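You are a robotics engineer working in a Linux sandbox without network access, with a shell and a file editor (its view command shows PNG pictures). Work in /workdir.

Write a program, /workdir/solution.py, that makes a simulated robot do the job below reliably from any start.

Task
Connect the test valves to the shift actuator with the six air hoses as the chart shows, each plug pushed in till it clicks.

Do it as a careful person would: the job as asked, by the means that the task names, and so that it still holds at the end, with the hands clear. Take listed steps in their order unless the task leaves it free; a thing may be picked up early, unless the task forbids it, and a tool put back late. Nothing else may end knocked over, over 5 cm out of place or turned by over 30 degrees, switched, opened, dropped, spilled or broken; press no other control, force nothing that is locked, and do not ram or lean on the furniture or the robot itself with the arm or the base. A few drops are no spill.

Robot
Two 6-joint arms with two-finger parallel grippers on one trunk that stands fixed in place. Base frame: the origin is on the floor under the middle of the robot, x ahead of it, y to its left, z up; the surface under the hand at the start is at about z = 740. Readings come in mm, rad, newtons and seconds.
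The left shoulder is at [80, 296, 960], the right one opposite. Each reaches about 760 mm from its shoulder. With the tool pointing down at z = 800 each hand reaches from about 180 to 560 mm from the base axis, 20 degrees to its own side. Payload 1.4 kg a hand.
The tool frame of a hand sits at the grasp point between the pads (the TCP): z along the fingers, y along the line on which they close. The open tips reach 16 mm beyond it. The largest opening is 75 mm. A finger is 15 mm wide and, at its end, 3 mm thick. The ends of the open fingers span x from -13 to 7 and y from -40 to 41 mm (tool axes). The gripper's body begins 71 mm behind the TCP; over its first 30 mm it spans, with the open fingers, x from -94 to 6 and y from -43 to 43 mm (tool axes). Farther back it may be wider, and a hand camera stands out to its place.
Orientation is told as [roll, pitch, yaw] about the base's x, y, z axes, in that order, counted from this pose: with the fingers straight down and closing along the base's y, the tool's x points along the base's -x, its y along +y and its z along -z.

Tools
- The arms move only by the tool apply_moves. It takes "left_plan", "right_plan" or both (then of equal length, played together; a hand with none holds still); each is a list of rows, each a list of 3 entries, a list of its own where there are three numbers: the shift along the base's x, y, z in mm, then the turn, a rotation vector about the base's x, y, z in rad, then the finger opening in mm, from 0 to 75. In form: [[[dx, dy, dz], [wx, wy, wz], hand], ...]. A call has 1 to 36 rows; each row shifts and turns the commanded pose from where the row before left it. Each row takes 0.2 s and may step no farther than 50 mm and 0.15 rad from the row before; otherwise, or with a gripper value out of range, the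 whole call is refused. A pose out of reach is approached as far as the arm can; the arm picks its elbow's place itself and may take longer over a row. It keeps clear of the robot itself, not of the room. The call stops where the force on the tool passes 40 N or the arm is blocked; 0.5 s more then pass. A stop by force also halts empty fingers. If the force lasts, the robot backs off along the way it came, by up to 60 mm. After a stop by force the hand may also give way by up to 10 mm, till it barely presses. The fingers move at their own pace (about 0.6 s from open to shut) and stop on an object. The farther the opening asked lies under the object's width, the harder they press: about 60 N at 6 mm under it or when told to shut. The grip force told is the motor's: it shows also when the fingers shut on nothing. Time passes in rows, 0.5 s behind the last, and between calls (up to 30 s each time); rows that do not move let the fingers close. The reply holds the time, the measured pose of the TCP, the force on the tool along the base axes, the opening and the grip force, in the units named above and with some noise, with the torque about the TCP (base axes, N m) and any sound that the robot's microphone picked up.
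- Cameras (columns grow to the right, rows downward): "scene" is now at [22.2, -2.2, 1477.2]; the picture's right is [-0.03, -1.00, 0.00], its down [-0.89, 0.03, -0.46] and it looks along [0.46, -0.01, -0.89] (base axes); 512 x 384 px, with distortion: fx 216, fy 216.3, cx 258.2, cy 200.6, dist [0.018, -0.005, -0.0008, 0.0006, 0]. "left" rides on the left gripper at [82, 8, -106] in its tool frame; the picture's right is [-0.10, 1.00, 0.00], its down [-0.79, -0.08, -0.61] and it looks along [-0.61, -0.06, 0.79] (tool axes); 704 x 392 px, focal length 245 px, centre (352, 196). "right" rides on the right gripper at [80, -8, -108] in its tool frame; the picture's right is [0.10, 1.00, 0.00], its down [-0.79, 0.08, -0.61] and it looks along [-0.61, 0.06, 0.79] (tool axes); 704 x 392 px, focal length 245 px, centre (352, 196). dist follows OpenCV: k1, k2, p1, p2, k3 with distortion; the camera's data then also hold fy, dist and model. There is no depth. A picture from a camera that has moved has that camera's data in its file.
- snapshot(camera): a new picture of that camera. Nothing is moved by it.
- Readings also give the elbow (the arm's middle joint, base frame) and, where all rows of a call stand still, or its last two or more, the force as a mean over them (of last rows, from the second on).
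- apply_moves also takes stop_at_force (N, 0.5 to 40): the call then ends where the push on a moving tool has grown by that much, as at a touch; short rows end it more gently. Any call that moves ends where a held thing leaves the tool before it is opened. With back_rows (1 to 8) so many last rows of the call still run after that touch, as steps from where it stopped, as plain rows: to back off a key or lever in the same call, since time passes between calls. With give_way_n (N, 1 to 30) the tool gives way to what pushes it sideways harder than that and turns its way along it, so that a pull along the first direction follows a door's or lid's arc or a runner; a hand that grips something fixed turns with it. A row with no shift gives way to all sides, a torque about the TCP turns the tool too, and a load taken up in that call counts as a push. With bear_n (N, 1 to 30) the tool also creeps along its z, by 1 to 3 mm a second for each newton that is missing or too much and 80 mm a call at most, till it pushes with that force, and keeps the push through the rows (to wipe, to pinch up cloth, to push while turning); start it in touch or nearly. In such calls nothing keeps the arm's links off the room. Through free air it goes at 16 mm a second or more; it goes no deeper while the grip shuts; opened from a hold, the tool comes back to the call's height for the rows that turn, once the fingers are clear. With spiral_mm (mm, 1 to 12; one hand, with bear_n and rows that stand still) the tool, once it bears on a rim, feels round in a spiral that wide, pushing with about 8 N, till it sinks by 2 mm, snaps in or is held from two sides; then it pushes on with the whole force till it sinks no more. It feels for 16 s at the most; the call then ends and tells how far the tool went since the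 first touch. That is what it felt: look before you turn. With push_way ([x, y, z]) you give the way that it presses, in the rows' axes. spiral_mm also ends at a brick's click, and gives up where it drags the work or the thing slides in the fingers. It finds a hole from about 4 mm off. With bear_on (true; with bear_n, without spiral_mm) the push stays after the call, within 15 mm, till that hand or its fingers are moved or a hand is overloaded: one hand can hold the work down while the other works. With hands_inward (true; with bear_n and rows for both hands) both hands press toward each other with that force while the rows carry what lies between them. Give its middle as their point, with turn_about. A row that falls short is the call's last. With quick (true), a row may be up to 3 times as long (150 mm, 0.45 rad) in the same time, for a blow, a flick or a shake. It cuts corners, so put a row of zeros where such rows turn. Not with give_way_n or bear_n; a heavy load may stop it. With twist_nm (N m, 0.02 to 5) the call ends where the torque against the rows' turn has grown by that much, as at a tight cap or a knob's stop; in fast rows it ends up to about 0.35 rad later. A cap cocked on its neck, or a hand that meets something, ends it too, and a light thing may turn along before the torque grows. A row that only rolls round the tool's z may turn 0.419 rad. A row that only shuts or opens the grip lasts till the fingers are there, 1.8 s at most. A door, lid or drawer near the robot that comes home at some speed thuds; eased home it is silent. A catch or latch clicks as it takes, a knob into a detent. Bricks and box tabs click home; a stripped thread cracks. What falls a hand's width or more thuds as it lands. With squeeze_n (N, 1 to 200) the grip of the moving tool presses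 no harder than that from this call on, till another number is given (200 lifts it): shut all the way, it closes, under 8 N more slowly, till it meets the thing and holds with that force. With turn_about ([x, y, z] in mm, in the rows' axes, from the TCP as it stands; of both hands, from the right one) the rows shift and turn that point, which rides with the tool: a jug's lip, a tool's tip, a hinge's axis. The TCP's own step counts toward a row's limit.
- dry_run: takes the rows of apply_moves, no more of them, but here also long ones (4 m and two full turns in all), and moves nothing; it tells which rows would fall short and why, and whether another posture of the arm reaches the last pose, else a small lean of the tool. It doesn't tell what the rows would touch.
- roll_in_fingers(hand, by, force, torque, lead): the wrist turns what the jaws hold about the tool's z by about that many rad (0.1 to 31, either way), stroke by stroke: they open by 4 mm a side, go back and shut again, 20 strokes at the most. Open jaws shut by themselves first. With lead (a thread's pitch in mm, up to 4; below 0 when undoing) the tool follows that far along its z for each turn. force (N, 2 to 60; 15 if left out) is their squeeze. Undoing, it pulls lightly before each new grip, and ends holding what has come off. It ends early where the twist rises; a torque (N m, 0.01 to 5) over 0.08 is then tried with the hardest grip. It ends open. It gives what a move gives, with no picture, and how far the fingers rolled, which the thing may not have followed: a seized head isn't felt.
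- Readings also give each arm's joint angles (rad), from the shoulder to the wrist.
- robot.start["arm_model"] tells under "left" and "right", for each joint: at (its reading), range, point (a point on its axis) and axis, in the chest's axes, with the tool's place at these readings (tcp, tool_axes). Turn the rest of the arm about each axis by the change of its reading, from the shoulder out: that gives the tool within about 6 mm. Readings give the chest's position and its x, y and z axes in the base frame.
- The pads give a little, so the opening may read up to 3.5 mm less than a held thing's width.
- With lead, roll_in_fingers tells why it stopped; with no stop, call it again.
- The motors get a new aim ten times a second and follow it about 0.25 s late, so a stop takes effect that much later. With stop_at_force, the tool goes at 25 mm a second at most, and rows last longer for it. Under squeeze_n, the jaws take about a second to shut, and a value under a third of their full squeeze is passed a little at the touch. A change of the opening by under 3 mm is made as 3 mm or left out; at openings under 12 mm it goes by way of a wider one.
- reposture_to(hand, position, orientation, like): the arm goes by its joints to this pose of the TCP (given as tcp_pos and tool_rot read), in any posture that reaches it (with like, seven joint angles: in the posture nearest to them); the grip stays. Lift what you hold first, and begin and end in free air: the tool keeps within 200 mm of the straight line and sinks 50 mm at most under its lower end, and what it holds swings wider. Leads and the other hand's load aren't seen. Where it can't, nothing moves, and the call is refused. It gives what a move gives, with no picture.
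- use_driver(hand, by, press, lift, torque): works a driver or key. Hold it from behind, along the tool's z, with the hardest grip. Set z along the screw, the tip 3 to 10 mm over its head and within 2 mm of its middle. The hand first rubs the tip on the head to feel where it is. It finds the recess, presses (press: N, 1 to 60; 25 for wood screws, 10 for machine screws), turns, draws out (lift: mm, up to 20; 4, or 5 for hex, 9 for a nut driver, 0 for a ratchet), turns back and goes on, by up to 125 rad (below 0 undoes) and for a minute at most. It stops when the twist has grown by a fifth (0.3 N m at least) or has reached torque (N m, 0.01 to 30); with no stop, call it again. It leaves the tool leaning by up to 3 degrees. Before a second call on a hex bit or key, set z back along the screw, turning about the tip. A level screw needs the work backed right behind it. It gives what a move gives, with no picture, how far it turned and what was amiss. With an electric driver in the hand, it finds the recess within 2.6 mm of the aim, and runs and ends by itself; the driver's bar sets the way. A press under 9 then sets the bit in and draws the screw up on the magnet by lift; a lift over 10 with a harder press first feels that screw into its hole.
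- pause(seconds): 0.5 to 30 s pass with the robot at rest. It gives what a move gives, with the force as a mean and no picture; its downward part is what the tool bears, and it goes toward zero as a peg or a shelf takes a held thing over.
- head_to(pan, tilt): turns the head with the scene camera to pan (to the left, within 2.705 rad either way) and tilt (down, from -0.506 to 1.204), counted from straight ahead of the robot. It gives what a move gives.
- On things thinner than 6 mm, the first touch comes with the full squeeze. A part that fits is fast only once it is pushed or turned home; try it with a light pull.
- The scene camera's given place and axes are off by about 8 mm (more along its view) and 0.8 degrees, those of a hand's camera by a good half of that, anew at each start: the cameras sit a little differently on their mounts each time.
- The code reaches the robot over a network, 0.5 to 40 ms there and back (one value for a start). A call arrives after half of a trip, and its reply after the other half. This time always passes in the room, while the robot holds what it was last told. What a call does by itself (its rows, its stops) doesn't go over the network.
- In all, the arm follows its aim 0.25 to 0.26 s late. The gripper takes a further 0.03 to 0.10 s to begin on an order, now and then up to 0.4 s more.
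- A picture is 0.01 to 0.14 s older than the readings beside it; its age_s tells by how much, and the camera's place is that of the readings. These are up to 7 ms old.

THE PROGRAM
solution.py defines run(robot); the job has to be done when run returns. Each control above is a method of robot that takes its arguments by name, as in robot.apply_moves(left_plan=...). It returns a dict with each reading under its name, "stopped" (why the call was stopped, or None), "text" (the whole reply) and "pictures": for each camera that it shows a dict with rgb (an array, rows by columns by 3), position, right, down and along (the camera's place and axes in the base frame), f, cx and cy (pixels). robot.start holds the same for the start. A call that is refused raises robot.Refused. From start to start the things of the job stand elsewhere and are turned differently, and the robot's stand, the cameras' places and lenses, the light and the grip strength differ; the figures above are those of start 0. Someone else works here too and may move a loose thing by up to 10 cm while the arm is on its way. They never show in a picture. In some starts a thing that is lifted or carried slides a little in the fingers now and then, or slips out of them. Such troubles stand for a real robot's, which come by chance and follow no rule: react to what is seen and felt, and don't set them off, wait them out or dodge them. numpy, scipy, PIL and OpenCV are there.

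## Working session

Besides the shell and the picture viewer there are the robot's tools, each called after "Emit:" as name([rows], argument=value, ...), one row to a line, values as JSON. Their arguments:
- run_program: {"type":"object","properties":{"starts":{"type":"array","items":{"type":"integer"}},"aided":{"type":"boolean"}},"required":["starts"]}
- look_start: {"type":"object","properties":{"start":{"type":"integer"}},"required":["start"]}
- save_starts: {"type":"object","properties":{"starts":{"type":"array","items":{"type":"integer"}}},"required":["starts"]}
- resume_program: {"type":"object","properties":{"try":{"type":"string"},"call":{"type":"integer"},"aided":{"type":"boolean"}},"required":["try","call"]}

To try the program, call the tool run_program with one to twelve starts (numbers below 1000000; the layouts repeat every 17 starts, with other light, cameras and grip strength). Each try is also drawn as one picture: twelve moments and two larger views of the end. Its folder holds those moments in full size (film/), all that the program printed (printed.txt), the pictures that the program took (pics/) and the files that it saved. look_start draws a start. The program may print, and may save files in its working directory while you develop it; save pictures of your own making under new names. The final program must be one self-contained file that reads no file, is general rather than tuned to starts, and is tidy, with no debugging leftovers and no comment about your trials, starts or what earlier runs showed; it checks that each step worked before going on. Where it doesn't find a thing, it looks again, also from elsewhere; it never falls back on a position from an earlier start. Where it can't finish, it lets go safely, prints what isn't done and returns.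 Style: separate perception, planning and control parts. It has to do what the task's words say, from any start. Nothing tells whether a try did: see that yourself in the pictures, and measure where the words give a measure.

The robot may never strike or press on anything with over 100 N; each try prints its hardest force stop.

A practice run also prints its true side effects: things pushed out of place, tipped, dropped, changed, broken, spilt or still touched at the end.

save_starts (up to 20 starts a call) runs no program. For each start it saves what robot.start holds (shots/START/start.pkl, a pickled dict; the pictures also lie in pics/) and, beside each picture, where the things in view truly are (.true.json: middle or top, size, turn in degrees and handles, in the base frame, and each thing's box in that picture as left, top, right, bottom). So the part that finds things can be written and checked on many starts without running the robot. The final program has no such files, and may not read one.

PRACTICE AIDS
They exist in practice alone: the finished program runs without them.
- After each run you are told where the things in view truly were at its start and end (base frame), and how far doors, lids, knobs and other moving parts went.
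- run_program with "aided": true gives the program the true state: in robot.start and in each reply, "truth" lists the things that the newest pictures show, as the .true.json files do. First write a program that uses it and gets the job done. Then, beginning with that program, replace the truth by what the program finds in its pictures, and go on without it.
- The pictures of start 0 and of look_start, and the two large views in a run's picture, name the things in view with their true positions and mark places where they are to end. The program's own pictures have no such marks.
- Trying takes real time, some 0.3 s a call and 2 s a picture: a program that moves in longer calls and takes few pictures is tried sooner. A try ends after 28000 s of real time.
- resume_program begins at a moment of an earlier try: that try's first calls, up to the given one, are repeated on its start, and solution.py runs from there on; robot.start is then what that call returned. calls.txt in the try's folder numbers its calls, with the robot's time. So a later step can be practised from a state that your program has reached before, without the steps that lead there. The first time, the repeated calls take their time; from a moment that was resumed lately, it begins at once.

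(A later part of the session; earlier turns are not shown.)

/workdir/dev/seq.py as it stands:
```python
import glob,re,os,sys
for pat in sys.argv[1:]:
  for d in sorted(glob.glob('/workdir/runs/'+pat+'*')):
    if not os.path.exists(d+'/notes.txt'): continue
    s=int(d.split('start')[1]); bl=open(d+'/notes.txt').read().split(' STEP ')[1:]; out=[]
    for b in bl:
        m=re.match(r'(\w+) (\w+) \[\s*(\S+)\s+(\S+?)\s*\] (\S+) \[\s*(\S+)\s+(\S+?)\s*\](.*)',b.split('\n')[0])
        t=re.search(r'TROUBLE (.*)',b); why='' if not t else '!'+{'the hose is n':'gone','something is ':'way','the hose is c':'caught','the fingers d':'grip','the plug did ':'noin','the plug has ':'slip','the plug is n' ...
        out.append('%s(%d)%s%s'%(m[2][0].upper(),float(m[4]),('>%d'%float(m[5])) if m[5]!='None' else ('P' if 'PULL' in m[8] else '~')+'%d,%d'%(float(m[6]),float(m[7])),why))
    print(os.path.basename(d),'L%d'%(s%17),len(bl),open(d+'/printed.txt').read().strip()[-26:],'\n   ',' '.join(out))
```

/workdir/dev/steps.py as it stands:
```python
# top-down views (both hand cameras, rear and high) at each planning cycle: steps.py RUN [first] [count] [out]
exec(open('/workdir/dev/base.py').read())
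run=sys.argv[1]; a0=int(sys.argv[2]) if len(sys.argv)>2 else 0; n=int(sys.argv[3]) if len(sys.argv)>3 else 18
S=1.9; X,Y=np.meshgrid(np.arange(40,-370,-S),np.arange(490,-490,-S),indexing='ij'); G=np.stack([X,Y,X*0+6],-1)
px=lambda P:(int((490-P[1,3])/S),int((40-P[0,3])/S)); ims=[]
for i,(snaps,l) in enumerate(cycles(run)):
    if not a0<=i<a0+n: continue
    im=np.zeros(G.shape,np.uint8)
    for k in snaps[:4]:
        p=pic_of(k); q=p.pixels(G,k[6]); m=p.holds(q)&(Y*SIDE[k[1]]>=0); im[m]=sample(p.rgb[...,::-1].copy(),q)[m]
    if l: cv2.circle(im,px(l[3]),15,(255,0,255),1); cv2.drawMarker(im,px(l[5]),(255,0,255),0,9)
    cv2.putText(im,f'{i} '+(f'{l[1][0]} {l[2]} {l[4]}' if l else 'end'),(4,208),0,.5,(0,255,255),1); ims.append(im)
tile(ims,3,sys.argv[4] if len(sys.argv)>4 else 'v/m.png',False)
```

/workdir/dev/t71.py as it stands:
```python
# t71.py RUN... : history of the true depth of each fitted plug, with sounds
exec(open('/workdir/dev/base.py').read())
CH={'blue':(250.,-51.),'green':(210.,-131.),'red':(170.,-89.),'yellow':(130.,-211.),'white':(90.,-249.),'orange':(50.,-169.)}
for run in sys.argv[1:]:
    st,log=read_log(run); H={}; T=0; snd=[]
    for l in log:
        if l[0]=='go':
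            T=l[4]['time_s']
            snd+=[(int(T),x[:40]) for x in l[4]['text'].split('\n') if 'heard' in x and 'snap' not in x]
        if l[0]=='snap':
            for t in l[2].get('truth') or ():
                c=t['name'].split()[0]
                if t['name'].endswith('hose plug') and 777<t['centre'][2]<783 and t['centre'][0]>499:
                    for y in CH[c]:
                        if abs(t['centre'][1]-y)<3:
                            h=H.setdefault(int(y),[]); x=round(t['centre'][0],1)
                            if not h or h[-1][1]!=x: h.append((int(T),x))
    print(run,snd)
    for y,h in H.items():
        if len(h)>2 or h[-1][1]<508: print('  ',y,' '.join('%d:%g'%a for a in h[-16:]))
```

Emit:
run_program(starts=[699,716,733,695,712,702,693,691], aided=true)

```text
start 699: the program ran to its end; ended at 1140 s after 650 calls; force stops 0; side effects: none; picture: runs/045_start699/film.png
truly, at the start (base frame, mm): blue air hose middle [301.0, 136.0, 744.0]; blue hose plug middle [421.0, 216.0, 748.0], turned -70.0 degrees; blue hose plug middle [420.0, 137.0, 748.0], turned -70.0 degrees; green air hose middle [287.0, -45.0, 744.0]; green hose plug middle [420.0, -29.0, 748.0], turned -98.0 degrees; green hose plug middle [406.0, -103.0, 748.0], turned -101.0 degrees; red air hose middle [341.0, 315.0, 743.0]; red hose plug middle [469.0, 355.0, 748.0], turned -90.0 degrees; red hose plug middle [469.0, 275.0, 748.0], turned -90.0 degrees; yellow air hose middle [348.0, -102.0, 743.0]; yellow hose plug middle [477.0, -67.0, 748.0], turned -93.0 degrees; yellow hose plug middle [474.0, -147.0, 748.0], turned -93.0 degrees; white air hose middle [307.0, 48.0, 744.0]; white hose plug middle [429.0, 91.0, 748.0], turned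 -86.0 degrees; white hose plug middle [440.0, 15.0, 748.0], turned -90.0 degrees; orange air hose middle [275.0, -233.0, 743.0]
truly, at the end (base frame, mm): blue air hose middle [460.0, 59.0, 762.0]; blue hose plug middle [508.0, 249.0, 780.0], turned -88.0 degrees; blue hose plug middle [507.0, -51.0, 780.0], turned 92.0 degrees; green air hose middle [425.0, 39.0, 756.0]; green hose plug middle [508.0, 210.0, 780.0], turned -89.0 degrees; green hose plug middle [508.0, -131.0, 780.0], turned -90.0 degrees; red air hose middle [429.0, 45.0, 765.0]; red hose plug middle [508.0, -89.0, 780.0], turned -90.0 degrees; red hose plug middle [508.0, 170.0, 780.0], turned -90.0 degrees; yellow air hose middle [426.0, -34.0, 762.0]; yellow hose plug middle [508.0, 130.0, 780.0], turned -90.0 degrees; yellow hose plug middle [508.0, -211.0, 779.0], turned -90.0 degrees; white air hose middle [467.0, -78.0, 775.0]; white hose plug middle [508.0, -249.0, 780.0], turned -91.0 degrees; white hose plug middle [508.0, 89.0, 780.0], turned -88.0 degrees; orange air hose middle [407.0, -63.0, 773.0]
All six hoses are connected.

start 716: the program ran to its end; ended at 1404 s after 806 calls; force stops 0; side effects: none; picture: runs/045_start716/film.png
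truly, at the start (base frame, mm): blue air hose middle [300.0, 136.0, 744.0]; blue hose plug middle [421.0, 216.0, 748.0], turned -70.0 degrees; blue hose plug middle [420.0, 137.0, 748.0], turned -70.0 degrees; green air hose middle [287.0, -44.0, 744.0]; green hose plug middle [420.0, -29.0, 748.0], turned -98.0 degrees; green hose plug middle [406.0, -103.0, 748.0], turned -101.0 degrees; red air hose middle [341.0, 315.0, 743.0]; red hose plug middle [469.0, 355.0, 748.0], turned -90.0 degrees; red hose plug middle [468.0, 275.0, 748.0], turned -90.0 degrees; yellow air hose middle [348.0, -102.0, 743.0]; yellow hose plug middle [477.0, -67.0, 748.0], turned -93.0 degrees; yellow hose plug middle [474.0, -147.0, 748.0], turned -93.0 degrees; white air hose middle [307.0, 48.0, 744.0]; white hose plug middle [429.0, 92.0, 748.0], turned -86.0 degrees; white hose plug middle [440.0, 16.0, 748.0], turned -90.0 degrees; orange air hose middle [275.0, -233.0, 743.0]
truly, at the end (base frame, mm): blue air hose middle [467.0, 61.0, 775.0]; blue hose plug middle [508.0, 249.0, 780.0], turned -88.0 degrees; blue hose plug middle [508.0, -51.0, 780.0], turned 86.0 degrees; green air hose middle [424.0, 40.0, 758.0]; green hose plug middle [508.0, 210.0, 780.0], turned -90.0 degrees; green hose plug middle [508.0, -131.0, 780.0], turned -90.0 degrees; red air hose middle [412.0, 42.0, 771.0]; red hose plug middle [508.0, -89.0, 780.0], turned -90.0 degrees; red hose plug middle [508.0, 170.0, 780.0], turned -90.0 degrees; yellow air hose middle [423.0, -41.0, 758.0]; yellow hose plug middle [508.0, 130.0, 780.0], turned -90.0 degrees; yellow hose plug middle [508.0, -211.0, 780.0], turned -90.0 degrees; white air hose middle [471.0, -83.0, 772.0]; white hose plug middle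 [508.0, -249.0, 780.0], turned -90.0 degrees; white hose plug middle [508.0, 90.0, 780.0], turned -89.0 degrees; orange air hose middle [413.0, -62.0, 774.0]
All six hoses are connected.

start 733: the program ran to its end; ended at 876 s after 520 calls; force stops 0; side effects: none; picture: runs/045_start733/film.png
truly, at the start (base frame, mm): blue air hose middle [301.0, 136.0, 744.0]; blue hose plug middle [421.0, 216.0, 748.0], turned -70.0 degrees; blue hose plug middle [420.0, 137.0, 748.0], turned -70.0 degrees; green air hose middle [287.0, -45.0, 744.0]; green hose plug middle [420.0, -29.0, 748.0], turned -98.0 degrees; green hose plug middle [406.0, -103.0, 748.0], turned -101.0 degrees; red air hose middle [341.0, 315.0, 743.0]; red hose plug middle [469.0, 355.0, 748.0], turned -90.0 degrees; red hose plug middle [469.0, 275.0, 748.0], turned -90.0 degrees; yellow air hose middle [348.0, -102.0, 743.0]; yellow hose plug middle [477.0, -67.0, 748.0], turned -93.0 degrees; yellow hose plug middle [474.0, -147.0, 748.0], turned -93.0 degrees; white air hose middle [307.0, 48.0, 744.0]; white hose plug middle [429.0, 91.0, 748.0], turned -86.0 degrees; white hose plug middle [440.0, 15.0, 748.0], turned -90.0 degrees; orange air hose middle [275.0, -233.0, 743.0]
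truly, at the end (base frame, mm): blue air hose middle [410.0, 95.0, 758.0]; blue hose plug middle [508.0, 250.0, 780.0], turned -90.0 degrees; blue hose plug middle [508.0, -51.0, 780.0], turned -90.0 degrees; green air hose middle [425.0, 31.0, 766.0]; green hose plug middle [508.0, 210.0, 780.0], turned -89.0 degrees; green hose plug middle [508.0, -131.0, 780.0], turned -90.0 degrees; red air hose middle [411.0, 43.0, 772.0]; red hose plug middle [508.0, -89.0, 780.0], turned -90.0 degrees; red hose plug middle [508.0, 170.0, 780.0], turned -90.0 degrees; yellow air hose middle [426.0, -33.0, 764.0]; yellow hose plug middle [508.0, 129.0, 780.0], turned -88.0 degrees; yellow hose plug middle [508.0, -211.0, 780.0], turned -91.0 degrees; white air hose middle [438.0, -89.0, 771.0]; white hose plug middle [508.0, 90.0, 780.0], turned -90.0 degrees; white hose plug middle [508.0, -249.0, 780.0], turned -91.0 degrees; orange air hose middle [405.0, -44.0, 769.0]
All six hoses are connected.

start 695: the program ran to its end; ended at 2219 s after 1170 calls; force stops 1, the hardest at 40 N; side effects: none; picture: runs/045_start695/film.png
truly, at the start (base frame, mm): blue air hose middle [306.0, 64.0, 745.0]; blue hose plug middle [416.0, 146.0, 748.0], turned -70.0 degrees; blue hose plug middle [436.0, 62.0, 748.0], turned -71.0 degrees; green air hose middle [280.0, -21.0, 745.0]; green hose plug middle [413.0, -24.0, 748.0], turned -105.0 degrees; green hose plug middle [388.0, -100.0, 748.0], turned -112.0 degrees; red air hose middle [462.0, 453.0, 743.0]; red hose plug middle [589.0, 409.0, 748.0], turned -127.0 degrees; red hose plug middle [541.0, 345.0, 748.0], turned -127.0 degrees; yellow air hose middle [335.0, -89.0, 743.0]; yellow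 hose plug middle [469.0, -81.0, 748.0], turned -104.0 degrees; yellow hose plug middle [449.0, -158.0, 748.0], turned -104.0 degrees; white air hose middle [320.0, 65.0, 745.0]; white hose plug middle [453.0, 103.0, 748.0], turned -90.0 degrees; white hose plug middle [441.0, 19.0, 748.0], turned -94.0 degrees; orange air hose middle [343.0, -298.0, 743.0]
truly, at the end (base frame, mm): blue air hose middle [414.0, 110.0, 756.0]; blue hose plug middle [505.0, 250.0, 780.0], turned -90.0 degrees; blue hose plug middle [475.0, 34.0, 750.0], turned -65.0 degrees; green air hose middle [428.0, 81.0, 763.0]; green hose plug middle [388.0, 59.0, 749.0], turned -147.0 degrees; green hose plug middle [508.0, 209.0, 780.0], turned -88.0 degrees; red air hose middle [411.0, 42.0, 770.0]; red hose plug middle [508.0, -89.0, 780.0], turned -90.0 degrees; red hose plug middle [508.0, 170.0, 780.0], turned -90.0 degrees; yellow air hose middle [427.0, -38.0, 764.0]; yellow hose plug middle [508.0, -211.0, 780.0], turned -91.0 degrees; yellow hose plug middle [508.0, 130.0, 780.0], turned -89.0 degrees; white air hose middle [438.0, -59.0, 766.0]; white hose plug middle [505.0, 90.0, 780.0], turned -90.0 degrees; white hose plug middle [506.0, -249.0, 780.0], turned -91.0 degrees; orange air hose middle [434.0, -56.0, 764.0]
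Not seen to be connected: valve 1, valve 5, SPLIT A, GEAR A, RANGE B

start 712: the program ran to its end; ended at 2489 s after 1617 calls; force stops 0; side effects: none; picture: runs/045_start712/film.png
truly, at the start (base frame, mm): blue air hose middle [306.0, 64.0, 745.0]; blue hose plug middle [416.0, 146.0, 748.0], turned -70.0 degrees; blue hose plug middle [436.0, 62.0, 748.0], turned -71.0 degrees; green air hose middle [280.0, -21.0, 745.0]; green hose plug middle [413.0, -24.0, 748.0], turned -105.0 degrees; green hose plug middle [388.0, -100.0, 748.0], turned -112.0 degrees; red air hose middle [462.0, 453.0, 743.0]; red hose plug middle [541.0, 345.0, 748.0], turned -127.0 degrees; yellow air hose middle [335.0, -89.0, 743.0]; yellow hose plug middle [469.0, -81.0, 748.0], turned -104.0 degrees; yellow hose plug middle [449.0, -158.0, 748.0], turned -104.0 degrees; white air hose middle [320.0, 65.0, 745.0]; white hose plug middle [453.0, 103.0, 748.0], turned -90.0 degrees; white hose plug middle [441.0, 19.0, 748.0], turned -94.0 degrees; orange air hose middle [343.0, -298.0, 743.0]; orange hose plug middle [451.0, -219.0, 748.0], turned -71.0 degrees
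truly, at the end (base frame, mm): blue air hose middle [440.0, 71.0, 766.0]; blue hose plug middle [508.0, 250.0, 780.0], turned -89.0 degrees; blue hose plug middle [508.0, -51.0, 780.0], turned -88.0 degrees; green air hose middle [441.0, 31.0, 768.0]; green hose plug middle [505.0, -131.0, 779.0], turned -91.0 degrees; green hose plug middle [508.0, 210.0, 780.0], turned -90.0 degrees; red air hose middle [411.0, 42.0, 771.0]; red hose plug middle [508.0, -89.0, 780.0], turned -91.0 degrees; red hose plug middle [508.0, 170.0, 780.0], turned -90.0 degrees; yellow air hose middle [423.0, -39.0, 761.0]; yellow hose plug middle [508.0, 130.0, 780.0], turned -90.0 degrees; yellow hose plug middle [508.0, -211.0, 780.0], turned -91.0 degrees; white air hose middle [471.0, -75.0, 771.0]; white hose plug middle [508.0, 90.0, 780.0], turned -90.0 degrees; white hose plug middle [508.0, -249.0, 780.0], turned -92.0 degrees; orange air hose middle [409.0, -61.0, 770.0]
Not seen to be connected: GEAR A, GEAR B

start 702: the program ran to its end; ended at 1085 s after 688 calls; force stops 0; side effects: none; picture: runs/045_start702/film.png
truly, at the start (base frame, mm): blue air hose middle [285.0, 169.0, 744.0]; blue hose plug middle [411.0, 215.0, 748.0], turned -87.0 degrees; blue hose plug middle [414.0, 137.0, 748.0], turned -91.0 degrees; green air hose middle [321.0, -82.0, 743.0]; green hose plug middle [446.0, -33.0, 748.0], turned -86.0 degrees; green hose plug middle [451.0, -113.0, 748.0], turned -86.0 degrees; red air hose middle [361.0, 373.0, 743.0]; red hose plug middle [494.0, 358.0, 748.0], turned -114.0 degrees; red hose plug middle [461.0, 285.0, 748.0], turned -114.0 degrees; yellow air hose middle [301.0, -200.0, 743.0]; yellow hose plug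 middle [427.0, -155.0, 748.0], turned -87.0 degrees; yellow hose plug middle [430.0, -235.0, 748.0], turned -87.0 degrees; white air hose middle [287.0, 75.0, 744.0]; white hose plug middle [420.0, 87.0, 748.0], turned -99.0 degrees; white hose plug middle [404.0, 9.0, 748.0], turned -101.0 degrees; orange air hose middle [308.0, -355.0, 743.0]
truly, at the end (base frame, mm): blue air hose middle [410.0, 101.0, 757.0]; blue hose plug middle [508.0, 250.0, 780.0], turned -90.0 degrees; blue hose plug middle [508.0, -51.0, 780.0], turned -91.0 degrees; green air hose middle [423.0, 36.0, 760.0]; green hose plug middle [508.0, 210.0, 780.0], turned -89.0 degrees; green hose plug middle [508.0, -131.0, 780.0], turned -91.0 degrees; red air hose middle [408.0, 43.0, 771.0]; red hose plug middle [508.0, -89.0, 780.0], turned -90.0 degrees; red hose plug middle [508.0, 170.0, 780.0], turned -90.0 degrees; yellow air hose middle [430.0, -54.0, 759.0]; yellow hose plug middle [508.0, 130.0, 780.0], turned -90.0 degrees; yellow hose plug middle [508.0, -211.0, 779.0], turned -90.0 degrees; white air hose middle [424.0, -76.0, 760.0]; white hose plug middle [508.0, 90.0, 780.0], turned -90.0 degrees; white hose plug middle [508.0, -249.0, 780.0], turned -90.0 degrees; orange air hose middle [419.0, -64.0, 760.0]
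All six hoses are connected.

start 693: the program ran to its end; ended at 731 s after 427 calls; force stops 0; side effects: none; picture: runs/045_start693/film.png
truly, at the start (base frame, mm): blue air hose middle [289.0, 133.0, 744.0]; blue hose plug middle [396.0, 214.0, 748.0], turned -68.0 degrees; blue hose plug middle [422.0, 137.0, 748.0], turned -71.0 degrees; green air hose middle [287.0, 49.0, 744.0]; green hose plug middle [420.0, 56.0, 748.0], turned -101.0 degrees; green hose plug middle [403.0, -15.0, 748.0], turned -103.0 degrees; red air hose middle [337.0, 283.0, 743.0]; red hose plug middle [423.0, 385.0, 748.0], turned -58.0 degrees; red hose plug middle [466.0, 317.0, 748.0], turned -58.0 degrees; yellow air hose middle [314.0, -144.0, 743.0]; yellow hose plug middle [421.0, -65.0, 748.0], turned -71.0 degrees; yellow hose plug middle [447.0, -140.0, 748.0], turned -71.0 degrees; white air hose middle [319.0, 63.0, 743.0]; white hose plug middle [446.0, 102.0, 748.0], turned -87.0 degrees; white hose plug middle [446.0, 22.0, 748.0], turned -90.0 degrees; orange air hose middle [280.0, -273.0, 743.0]
truly, at the end (base frame, mm): blue air hose middle [409.0, 102.0, 758.0]; blue hose plug middle [508.0, 250.0, 780.0], turned -90.0 degrees; blue hose plug middle [508.0, -51.0, 780.0], turned -90.0 degrees; green air hose middle [424.0, 40.0, 758.0]; green hose plug middle [508.0, 210.0, 780.0], turned -90.0 degrees; green hose plug middle [508.0, -131.0, 780.0], turned -90.0 degrees; red air hose middle [410.0, 43.0, 771.0]; red hose plug middle [508.0, -89.0, 780.0], turned -90.0 degrees; red hose plug middle [508.0, 170.0, 780.0], turned -90.0 degrees; yellow air hose middle [422.0, -40.0, 760.0]; yellow hose plug middle [508.0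, 130.0, 780.0], turned -89.0 degrees; yellow hose plug middle [508.0, -211.0, 780.0], turned -90.0 degrees; white air hose middle [425.0, -84.0, 759.0]; white hose plug middle [508.0, 90.0, 780.0], turned -89.0 degrees; white hose plug middle [508.0, -249.0, 780.0], turned -90.0 degrees; orange air hose middle [413.0, -65.0, 766.0]
All six hoses are connected.

start 691: the program ran to its end; ended at 733 s after 434 calls; force stops 0; side effects: none; picture: runs/045_start691/film.png
truly, at the start (base frame, mm): blue air hose middle [316.0, 189.0, 744.0]; blue hose plug middle [437.0, 233.0, 748.0], turned -85.0 degrees; blue hose plug middle [448.0, 156.0, 748.0], turned -88.0 degrees; green air hose middle [254.0, 58.0, 743.0]; green hose plug middle [387.0, 43.0, 748.0], turned -114.0 degrees; green hose plug middle [355.0, -30.0, 748.0], turned -114.0 degrees; red air hose middle [294.0, 276.0, 744.0]; red hose plug middle [401.0, 361.0, 748.0], turned -67.0 degrees; red hose plug middle [424.0, 287.0, 748.0], turned -74.0 degrees; yellow air hose middle [317.0, -117.0, 743.0]; yellow hose plug middle [447.0, -84.0, 748.0], turned -93.0 degrees; yellow hose plug middle [442.0, -164.0, 748.0], turned -93.0 degrees; white air hose middle [331.0, 85.0, 744.0]; white hose plug middle [461.0, 112.0, 748.0], turned -100.0 degrees; white hose plug middle [447.0, 33.0, 748.0], turned -100.0 degrees; orange air hose middle [342.0, -258.0, 743.0]
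truly, at the end (base frame, mm): blue air hose middle [439.0, 79.0, 766.0]; blue hose plug middle [508.0, 250.0, 780.0], turned -89.0 degrees; blue hose plug middle [508.0, -51.0, 780.0], turned -90.0 degrees; green air hose middle [425.0, 39.0, 758.0]; green hose plug middle [508.0, 210.0, 780.0], turned -90.0 degrees; green hose plug middle [508.0, -131.0, 780.0], turned -90.0 degrees; red air hose middle [425.0, 58.0, 773.0]; red hose plug middle [508.0, 170.0, 780.0], turned -90.0 degrees; red hose plug middle [508.0, -89.0, 780.0], turned -91.0 degrees; yellow air hose middle [425.0, -47.0, 757.0]; yellow hose plug middle [508.0, 129.0, 780.0], turned -89.0 degrees; yellow hose plug middle [508.0, -211.0, 780.0], turned -90.0 degrees; white air hose middle [424.0, -80.0, 756.0]; white hose plug middle [508.0, 90.0, 780.0], turned -90.0 degrees; white hose plug middle [508.0, -249.0, 780.0], turned -90.0 degrees; orange air hose middle [405.0, -62.0, 774.0]
All six hoses are connected.
```

```bash
cd /workdir; python dev/seq.py 045; awk 'NR%8==2' dev/mem.txt | head -14
```

```text
045_start691 L11 14 l six hoses are connected. 
    B(230)>250 W(113)>90 Y(-163)>-211 Y(-83)>130 W(34)>-249 G(44)~-58,10 G(-25)>-131 G(0)~-58,-90 B(155)>-51 G(-89)>210 R(267)>-89 R(276)>170 O(-284)>-169 O(-353)>50
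045_start693 L13 14 l six hoses are connected. 
    B(208)>250 G(62)>210 Y(-143)>-211 Y(-67)~-175,0 W(99)>90 W(23)>-249 B(132)>-51 G(-6)~-58,-90 Y(-24)>130 G(-87)>-131 R(312)>170 O(-291)>-169 O(-361)>50 R(379)>-89
045_start695 L15 45 , SPLIT A, GEAR A, RANGE B 
    W(103)>90 B(142)>250 O(-297)~-58,-370 O(-221)~-58,-290 G(-71)>-131 W(13)>-249 Y(-173)>-211!grip G(-155)>210!way G(-155)>210!way G(-155)>210!way G(-155)>210!way G(-156)>210!way G(-156)>210!way G(-157)>210!stopped in row 1 (le G(-169)~-58,130!way G(-180)P-199,36 G(-179)~-58,130!stopped in row 4 (ri G(-193)~-58,150!caught B(-85)>-51!way Y(-224)>-211 O(-288)>-169 G(46)~-58,-90!way G(47)~-58,-90 G(-68)>210!way G(-56)P-191,137!grip G(-47)P-206,76 G(-66)~-58,130!grip G(-34)P-191,99 G(-87)~-58,130!moved B(-98)>-51!moved B(-98)>-51!way G(-94)~-58,-10!way G(-94)P-166,105 G(-27)>210 B(101)P-191,35 B(95)P-208,27 O(-367)>50 B(95)P-212,-26 B(22)>-51!slip B(1)>-51!moved Y(-215)>130 R(351)>170 R(407)>-89 B(15)>-51!grip B(30)P-195,24!grip
045_start699 L2 19 l six hoses are connected. 
    B(212)>250 W(16)>90 Y(-147)>-211 G(-101)~-58,-170 G(-28)~-175,60 G(-170)>-131 W(91)>-249 G(58)>210 R(274)>170 R(351)>-89 Y(-67)P-235,15 Y(-28)>130 O(-202)>-169 B(-113)P-199,44!gone B(-42)~-58,10 B(3)>-51 O(-280)>50 Y(-210)>-211 Y(-211)>-211
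045_start702 L5 19 l six hoses are connected. 
    G(-113)>-131 G(-33)>210 Y(-235)>-211 W(11)~-175,-120 Y(-155)>130 W(-60)>-249!noin O(-279)>-169 O(-348)>50 W(-237)>-249!way B(208)>250 W(95)>90!moved W(-233)P-210,-165 W(111)>90 W(-175)>-249 B(131)>-51 R(288)>170 R(356)>-89 Y(-210)>-211 Y(-211)>-211
045_start712 L15 45  connected: GEAR A, GEAR B 
    W(102)>90 B(142)>250 W(18)>-249 G(-131)>210 B(-137)>-51 G(-148)>-131 Y(-176)>-211 Y(-168)>130 R(353)>170 O(-221)>-169 O(-293)>50 R(405)>-89 G(-130)>-131 O(-169)>-169 G(-130)>-131 O(-168)>-169 G(-130)>-131 O(-168)>-169 G(-131)>-131 O(-168)>-169 G(-131)>-131 G(-131)>-131 G(-131)>-131 O(-170)>-169 G(-131)>-131 O(-168)>-169 G(-131)>-131 G(-131)>-131 G(-131)>-131 G(-131)>-131 G(-131)>-131 O(-170)>-169 G(-131)>-131 O(-168)>-169 G(-131)>-131 O(-169)>-169 G(-131)>-131 O(-168)>-169 G(-131)>-131 O(-167)>-169 G(-131)>-131 O(-168)>-169 G(-131)>-131 G(-131)>-131 G(-131)>-131
045_start716 L2 21 l six hoses are connected. 
    W(15)>90 B(212)>250 G(-100)~-58,-30 W(94)>-249 B(-34)P-179,49!gone B(-39)P-225,106!gone B(-39)P-221,87!grip B(-37)P-219,10 B(-15)>-51!grip Y(-147)>-211!noin G(-28)>210 Y(-171)>-211 Y(-79)>130 G(-45)>-131 R(274)>170 R(353)>-89 O(-201)>-169 O(-282)>50 B(-8)>-51 W(-249)>-249 W(-249)>-249
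045_start733 L2 16 l six hoses are connected. 
    B(211)>250 Y(-147)>-211 G(-102)>-131 W(90)>90 Y(-67)~-58,-290 W(16)>-249 B(109)P-204,-23!gone B(109)P-213,76 B(53)>-51 Y(-287)>130 G(-27)>210!grip O(-201)>-169 O(-279)>50 R(275)>170 R(353)>-89 G(-25)>210
02:51:56 364
02:55:56 2016 310 289 269 266 248 237 234 223 4 4 4 4 4 4 4 4 3 3 3 3 3 3 3 3
02:59:57 2324 314 303 296 287 286 286 282 280 4 4 4 4 4 4 4 4 3 3 3 3 3 3 3 3
03:03:57 2723 385 382 373 330 326 325 317 308 4 4 4 4 4 4 4 4 3 3 3 3 3 3 3 3
03:07:58 2973 427 410 399 376 351 348 348 347 4 4 4 4 4 4 4 4 3 3 3 3 3 3 3 3
03:11:59 2878 435 433 405 400 394 385 381 4 4 4 4 4 4 4 3 3 3 3 3 3 3
03:15:59 2755 497 494 432 427 424 398 4 4 4 4 4 4 3 3 3 3 3 3
03:19:59 2656 526 516 510 497 475 4 4 4 4 4 3 3 3 3 3
03:24:00 1888 577 562 517 4 4 4 3 3 3
03:28:00 2025 602 594 591 4 4 4 3 3 3
03:32:00 1641 714 631 4 4 3 3
03:36:00 1709 747 668 4 4 3 3
03:40:01 1777 822 664 4 4 3 3
03:44:01 1957 903 772 4 4 3 3
```

```bash
cd /workdir && pkill -f "seq 1 200"; python dev/t71.py 045_start712 | cut -c1-330; awk '/STEP/{n++} n>=12 && n<=15' runs/045_start712/notes.txt | grep -v " look \| approach" | grep -v "home \(blue\|red\|yellow\|white\)" | cut -c1-230 | tail -48
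```

```text
045_start712 []
   -131 491:502 494:505 516:503 526:502 856:505 1143:506 1153:505 1340:506 1343:505
   -169 717:504
 862.1 held 0.83 tip [  10.6 -131.2   40.2] axis [0.6 1.7] grip [-7.2  0.1 11.6] [-0.4 -0.8  0.8  0.2  1.3  2.6] F [ 0.9  1.8 -1.5] 14.60 0 free [ 0.3 -1.4]
 875.5 loose [('orange', [-20, -170], 0, 0.53, -169.0)]
 875.5 STEP right orange [ -19.8 -169.9] -169.00 [ -17. -169.] (0.55, 0.0, False) 
 879.7 hover 0.61 cover None [] 0.00 [-0.3  0.6 -0.  -0.   0.  -0. ] None
 882.5 near 1.00 [-0.  -0.1  0.6  0.   0.2 -0. ] None tool [-1.3  3.3 -2.7  0.4  0.6  0.4]
 884.7 down 0 [ 2.1 -0.6  1.1 -0.   0.3  0.1]
 886.1 width 14.60
 886.1 held 1.00 tip [   9.9 -169.8   40.1] axis [ 0.  -0.1] grip [-9.6  0.1 10.3] None F [-6.3 -1.2  3.2] 14.60 0 free [1.8 1.8]
 888.8 pushed 0.00 [-1.1  1.1  1.7] 0
 888.8 held 1.00 tip [  12.2 -170.    41.8] axis [ 0.2 -0.1] grip [-9.6  0.1 10.2] None F [-1.1  1.1  1.7] 14.60 0 free [1.3 1.5]
 891.3 pushed 0.04 [0.3 0.6 1.1] 0
 891.3 held 1.00 tip [  11.4 -169.2   40.4] axis [ 0.3 -2.9] grip [-9.3  0.1 10.3] None F [0.3 0.6 1.1] 14.60 0 free [0.1 1.3]
 894.0 pushed -0.04 [-3.4  0.1  1.7] 0
 894.0 held 1.00 tip [   8.7 -169.5   40.2] axis [-0.3  0.9] grip [-9.6  0.1 10.2] None F [-3.4  0.1  1.7] 14.60 0 free [1.2 1.2]
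 910.5 home green 210.00 [-4.1 -1.1 -0.8 -0.7]
 910.5 home green -131.00 [2.8 4.3 4.2 4.3]
 910.5 home orange 50.00 [-0.1 -0.5  0.2 -0.2]
 910.5 home orange -169.00 [5.5 6.7 5.6 6.5]
 914.0 home green 210.00 [-4.1 -1.1 -0.8 -0.7 -0.6]
 914.0 home green -131.00 [2.8 4.3 4.2 4.3 4.7]
 914.0 home orange 50.00 [-0.1 -0.5  0.2 -0.2 -0.3]
 914.0 home orange -169.00 [5.5 6.7 5.6 6.5 5.9]
 917.2 home green 210.00 [-4.1 -1.1 -0.8 -0.7 -0.6 -0.7]
 917.2 home green -131.00 [2.8 4.3 4.2 4.3 4.7 4.5]
 917.2 home orange 50.00 [-0.1 -0.5  0.2 -0.2 -0.3 -0.2]
 917.2 home orange -169.00 [5.5 6.7 5.6 6.5 5.9 6.8]
 920.9 home green 210.00 [-4.1 -1.1 -0.8 -0.7 -0.6 -0.7]
 920.9 home green -131.00 [2.8 4.3 4.2 4.3 4.7 4.5 4.3]
 920.9 home orange 50.00 [-0.1 -0.5  0.2 -0.2 -0.3 -0.2 -0.4]
 920.9 home orange -169.00 [5.5 6.7 5.6 6.5 5.9 6.8 6.6]
 924.2 home green 210.00 [-4.1 -1.1 -0.8 -0.7 -0.6 -0.7 -0.7]
 924.2 home green -131.00 [2.8 4.3 4.2 4.3 4.7 4.5 4.3 4.5]
 924.2 home orange 50.00 [-0.1 -0.5  0.2 -0.2 -0.3 -0.2 -0.4 -0.3]
 924.2 home orange -169.00 [5.5 6.7 5.6 6.5 5.9 6.8 6.6 6. ]
 935.1 loose [('orange', [-23, -168], 0, 0.54, -169.0), ('green', [-20, -131], 0, 0.42, -131.0)]
 935.1 STEP right green [ -19.7 -130.7] -131.00 [ -17. -131.] (0.55, 0.0, False) 
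 940.7 hover 0.72 cover None [] 0.00 [-0.8 -0.7  0.  -0.   0.   0. ] [-0.5 -0.5  1.3  0.   2.   1. ]
 943.5 near 0.90 [-0.  -0.1 -0.1 -0.   0.  -0.1] [-0.5 -0.6  1.2  0.   2.   0.9] tool [-1.6  3.4 -1.4  0.5  0.4  0.7]
 945.7 down 0 [ 0.2  0.7  0.6 -0.2  0.   0.2]
 947.1 width 14.80
 947.1 held 0.84 tip [  10.3 -131.3   40.1] axis [-0.3  0.4] grip [-8.2  0.2 11.5] [-0.7 -0.4  1.2 -0.   1.6  1.7] F [-5.  -0.2  1.7] 14.80 0 free [0.2 0.2]
 949.8 pushed 0.00 [-0.8  1.2  1.7] 0
 949.8 held 0.85 tip [  10.8 -131.5   40.1] axis [ 0.3 -0.5] grip [-8.2  0.2 11.5] [-0.2 -0.7  0.5 -0.2  1.5  0.3] F [-0.8  1.2  1.7] 14.80 0 free [0.1 0.2]
 952.5 pushed 0.04 [-1.1  0.4  3.4] 0
 952.5 held 0.86 tip [  10.2 -131.3   39.8] axis [ 0.6 -3.4] grip [-7.9  0.3 11.5] [-0.7 -0.2  0.2 -0.3  1.4 -1.4] F [-1.1  0.4  3.4] 14.80 0 free [-0.9  0.1]
 955.3 pushed -0.04 [-0.7 -0.2 -2.9] 0
 955.3 held 0.84 tip [  10.7 -131.2   40.2] axis [0.4 1.6] grip [-8.1  0.2 11.6] [-0.3 -0.8  0.8  0.4  1.4  2.4] F [-0.7 -0.2 -2.9] 14.80 0 free [-1.2 -0.4]
 969.0 loose [('orange', [-22, -168], 0, 0.59, -169.0)]
```

```bash
cd /workdir && python dev/steps.py 045_start712 0 15
```

```text
(no output)
```

View /workdir/v/m.png

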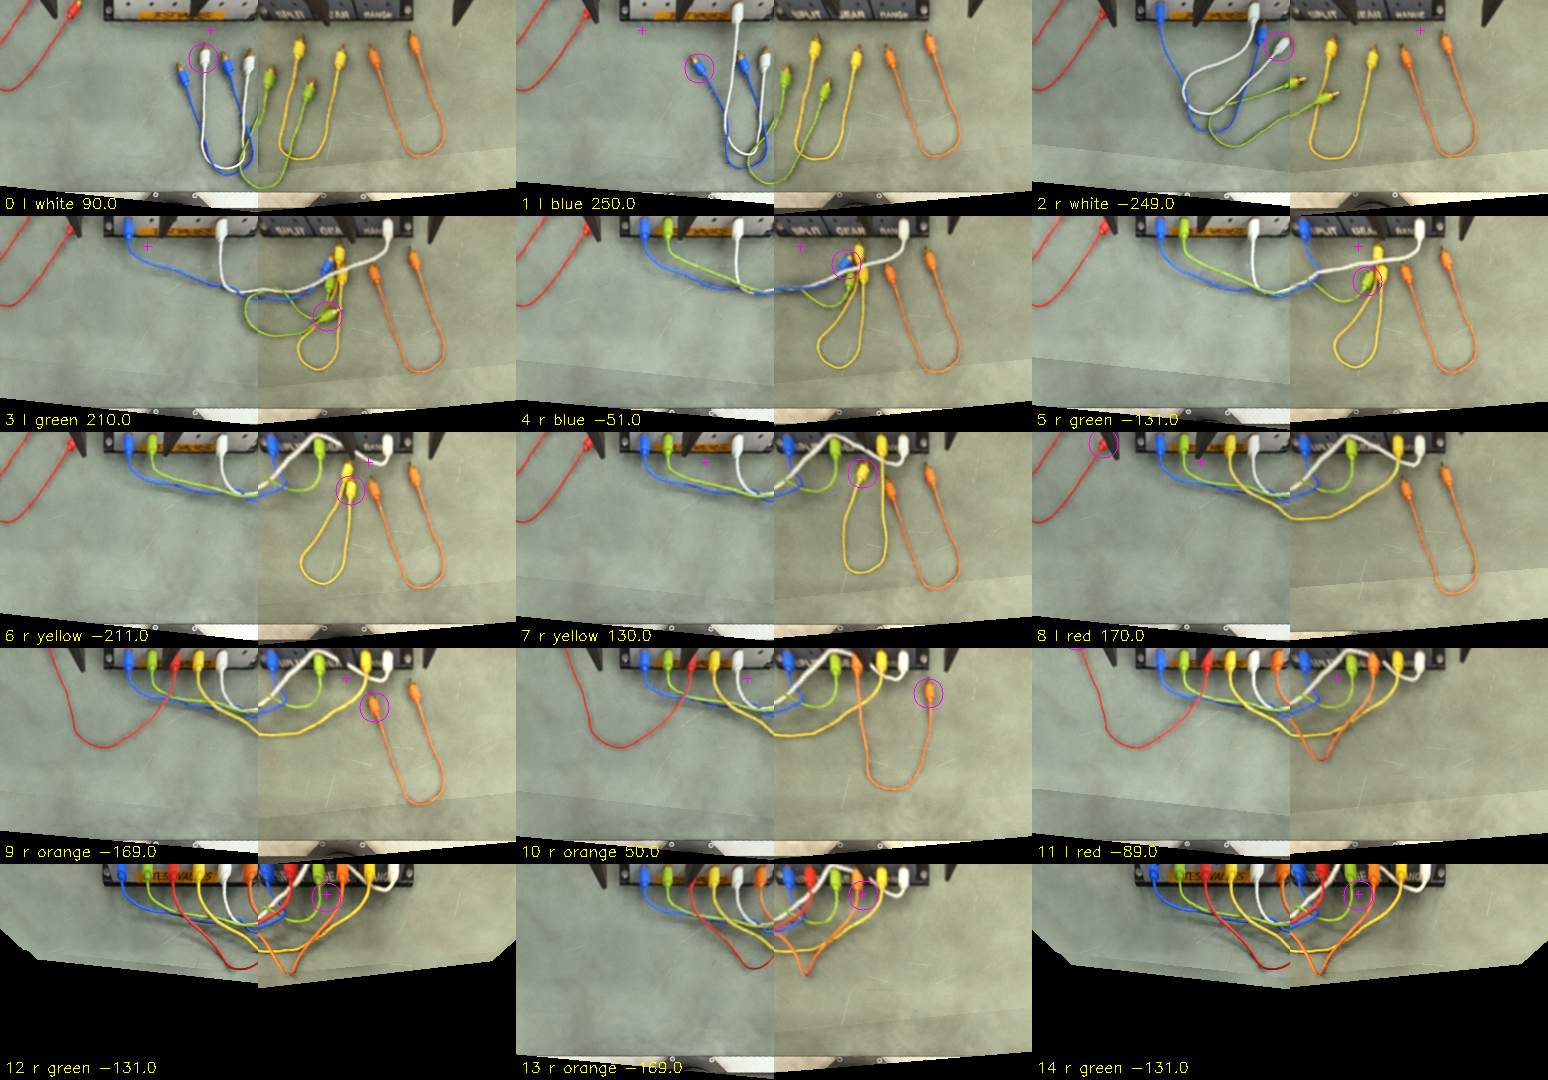

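```bash
cd /workdir && awk '/STEP/{n++} n==6' runs/045_start712/notes.txt | grep -v " look \| approach\| home\| loose\| plan" | cut -c1-200 | head -14; echo; grep "STEP\|TROUBLE\|stuck\| hover\| down" runs/045_start695/notes.txt | sed -n 20,62p | cut -c1-170; python dev/steps.py 045_start695 3 15
```

```text
 428.2 STEP right green [ -84.9 -148.1] -131.00 [ -17. -131.] (0.55, 0, False) 
 440.3 hover 0.75 cover None [(0, 0), (0, 11), (-12, 0)] -1.00 [-0.7  0.6  0.1  0.1  0.2 -0.4] [ 0.3  0.  -0.7  0.1  0.2 -0. ]
 446.6 near 0.74 [-0.  -0.  -0.1  0.   0.  -0.1] [ 0.3  0.  -0.7  0.1  0.2 -0.1] tool [ 6.3 -0.1 -7.2  0.  -0.5  0.2]
 448.7 down 0 [-0.5 -0.4 -0.9  0.1 -0.1 -0.1]
 457.1 hover 0.73 cover None [(0, 0), (-12, 0), (0, 11)] -1.00 [ 3.3 -5.5  0.7 -0.2 -0.3 -5.6] [-0.   0.7  1.  -0.1 -0.1 -0.6]
 463.3 near 0.77 [-0.1 -0.1 -0.7  0.   0.1  0. ] [-0.2  0.4  0.3 -0.  -0.   0.4] tool [ 5.3 -1.8 -4.2 -0.2 -0.3  0. ]
 466.6 down 0 [-0.3  1.9 -0.4 -0.3 -0.1 -0.1]
 467.9 width 15.40
 471.3 held 0.87 tip [ -21.2 -132.3   44.2] axis [-0.3 -0.6] grip [-8.1 -1.  12.7] [-1.2 -0.2 -0.7 -0.4 -0.4 -0.2] F [-4.6 -2.1  0.6] 15.40 0 free [-0.2 -0.2]
 473.9 held 0.87 tip [  -9.3 -132.6   38.7] axis [ 0.4 -0.9] grip [-8.3 -0.9 12.7] [-0.3  0.4 -0.  -0.4 -0.1 -0.6] F [-4.8 -1.3  0.3] 15.40 0 free [-0.1 -0.2]
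 476.5 held 0.88 tip [  -5.7 -133.4   39.7] axis [-0.3 -0.6] grip [-8.  -1.  12.7] [-0.7 -0.2 -0.1  0.  -0.4 -0.3] F [-5.8 -1.9  0.1] 15.40 0 free [-0.7 -0.2]
 479.0 held 0.85 tip [  -4.1 -132.    40.5] axis [ 0.  -0.2] grip [-8.2 -1.  12.6] [-0.1  0.2  0.4 -0.2 -0.8 -1. ] F [-4.7 -2.4  1.3] 15.40 0 free [-1.7 -0.4]
 481.2 touch (0, 0) [-0.3  1.  -0.8] [   0.6 -131.8   38.6]
 482.6 held 0.86 tip [   0.6 -131.    38.8] axis [ 0.9 -1.6] grip [-8.2 -0.9 12.6] [-0.4  0.   0.3 -0.6 -0.4 -2.1] F [-16.2  -2.9   5.3] 15.20 0 free [-0.5 -0.5]

 364.7 STEP right yellow [ -25.3 -173.3] -211.00 [ -17. -211.] (0.55, 0, False) 
 378.0 hover 0.69 cover None [] 0.00 [-0.4 -0.2 -0.2 -0.  -0.   0.5] [ 0.9  0.3 -0.5  0.1  0.2  0.1]
 384.2 down 0 [-1.3  0.4 -2.8  0.1  0.1  0. ]
 390.2 TROUBLE the fingers did not close on the plug alone
 404.3 STEP left green [ -45.7 -155.6] 210.00 [-17. 210.] (0.55, -0.25, False) 
 423.4 hover 0.60 cover None [(0, 0), (0, 11), (-12, 0)] -1.00 [ 5.4 -5.2 -0.3  0.2  0.3 -1.7] [ 8.1 -3.  -2.2  2.5  5.7 -8.2]
 432.6 down 0 [-1.4 -4.7 -7.9  0.8  1.   0.2]
 432.6 TROUBLE something is in the fingers' way
 447.7 stuck green Place(x=-45.0, y=-156.0, heading=np.float64(-0.44), seated=False) boxed 8
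 447.7 STEP left green [ -45.2 -155.8] 210.00 [-17. 210.] (0.55, -0.25, False) 
 466.7 hover 0.63 cover None [(0, 0), (0, 11), (12, 0)] -1.00 [ 0.5 -0.6  0.7 -0.2 -0.3 -4.8] [ 2.4 -0.1 -0.3  2.1  4.3 -7.9]
 476.3 down 0 [-4.6 -4.  -4.5  0.5 -0.2 -0.1]
 476.3 TROUBLE something is in the fingers' way
 491.2 stuck green Place(x=-45.0, y=-156.0, heading=np.float64(-0.45), seated=False) boxed 8
 491.2 STEP left green [ -45.4 -155.7] 210.00 [-17. 210.] (0.55, -0.25, False) 
 511.0 hover 0.62 cover None [(0, 0), (0, 11), (12, 0)] -1.00 [ 4.2 -3.3 -0.7  0.1  0.2  5.6] [ 5.1 -2.9 -1.9  1.6  3.9  2.8]
 520.5 down 12 [-13.1  -2.3  -0.9   0.7  -3.   -0.4]
 520.5 TROUBLE something is in the fingers' way
 535.4 stuck green Place(x=-45.0, y=-156.0, heading=np.float64(-0.44), seated=False) boxed 8
 535.4 STEP left green [ -44.8 -155.7] 210.00 [-17. 210.] (0.55, -0.25, False) 
 553.0 hover 0.58 cover None [(0, 0), (0, 11), (-12, 0)] -1.00 [ 1.8 -2.5 -0.7 -0.2 -0.3 -4.8] [ 3.2 -2.1 -2.1  1.7  3.4 -7.1]
 562.5 down 12 [-10.3  -2.4  -2.4   0.5  -1.6  -0. ]
 562.5 TROUBLE something is in the fingers' way
 577.4 STEP left green [ -44.7 -156.9] 210.00 [-17. 210.] (0.55, -0.25, False) 
 593.5 hover 0.64 cover None [(0, 0), (0, 11), (12, 0)] -1.00 [ 2.  -1.9 -0.5 -0.1 -0.3 -4.4] [ 3.5 -1.7 -1.9  1.6  3.3 -7.2]
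 603.1 down 12 [-12.6  -1.4   1.9   0.2  -2.8   0. ]
 603.1 TROUBLE something is in the fingers' way
 618.0 stuck green Place(x=-45.0, y=-157.0, heading=np.float64(-0.45), seated=False)  8
 618.0 STEP left green [ -44.7 -156.9] 210.00 [-17. 210.] (0.55, -0.25, False) 
 635.0 hover 0.61 cover None [(0, 0), (0, 11), (-12, 0)] -1.00 [ 1.7 -2.1 -0.6 -0.3 -0.6 -3.2] [ 3.2 -1.9 -1.9  1.5  3.1 -5.9]
 644.7 down 22 [-14.3  -1.1  -0.2   0.3  -3.    0.3]
 644.7 TROUBLE something is in the fingers' way
 659.2 STEP left green [ -43.6 -157.9] 210.00 [-17. 210.] (0.55, 0, False) 
 670.9 hover 0.69 cover None [(0, 0), (0, 11), (-12, 0)] -1.00 [-0.3  0.3  0.4  0.1  0.2 -0.7] [ 2.2 -0.5 -0.9  1.8  3.8 -4.4]
 679.4 down 22 [-1.9 -1.2 -0.4  0.2 -0.7 -0.1]
 687.0 hover 0.54 cover None [(0, 0), (0, 11), (-12, 0)] -1.00 [ -6.6 -10.7  -0.3  -0.1  -0.1  -1.6] [ 1.6  1.3 -0.1  2.2  4.6 -6. ]
 696.1 down 22 [-0.7 -2.3  0.8  0.3 -0.6  0. ]
 697.0 TROUBLE stopped in row 1 (left hand): the force on the tool passed its limit at 40 N (the readings are from after the stop); the commanded pose is now the measured
 722.9 STEP right green [ -39.7 -169.2] None [-58. 130.] (0.55, 0.0, False) 
 734.4 hover 0.89 cover None [(0, 0), (0, 11), (12, 0)] -1.00 [ 0.4  0.4 -0.3  0.1  0.2  1.6] [ 0.4  0.2 -0.1  0.6  1.  -1.2]
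 743.4 down -22 [ 2.1 -0.3 -1.8 -0.   0.7 -0.2]
 751.7 hover 0.87 cover None [(0, 0), (0, 11), (12, 0)] -1.00 [  3.9 -16.6  -0.4   0.1   0.1  -7.9] [ 0.9  0.5  0.1  0.2  0.3 -0.1]
 762.1 down -33 [  8.5   4.1 -16.   -1.3   2.9  -1.8]
```

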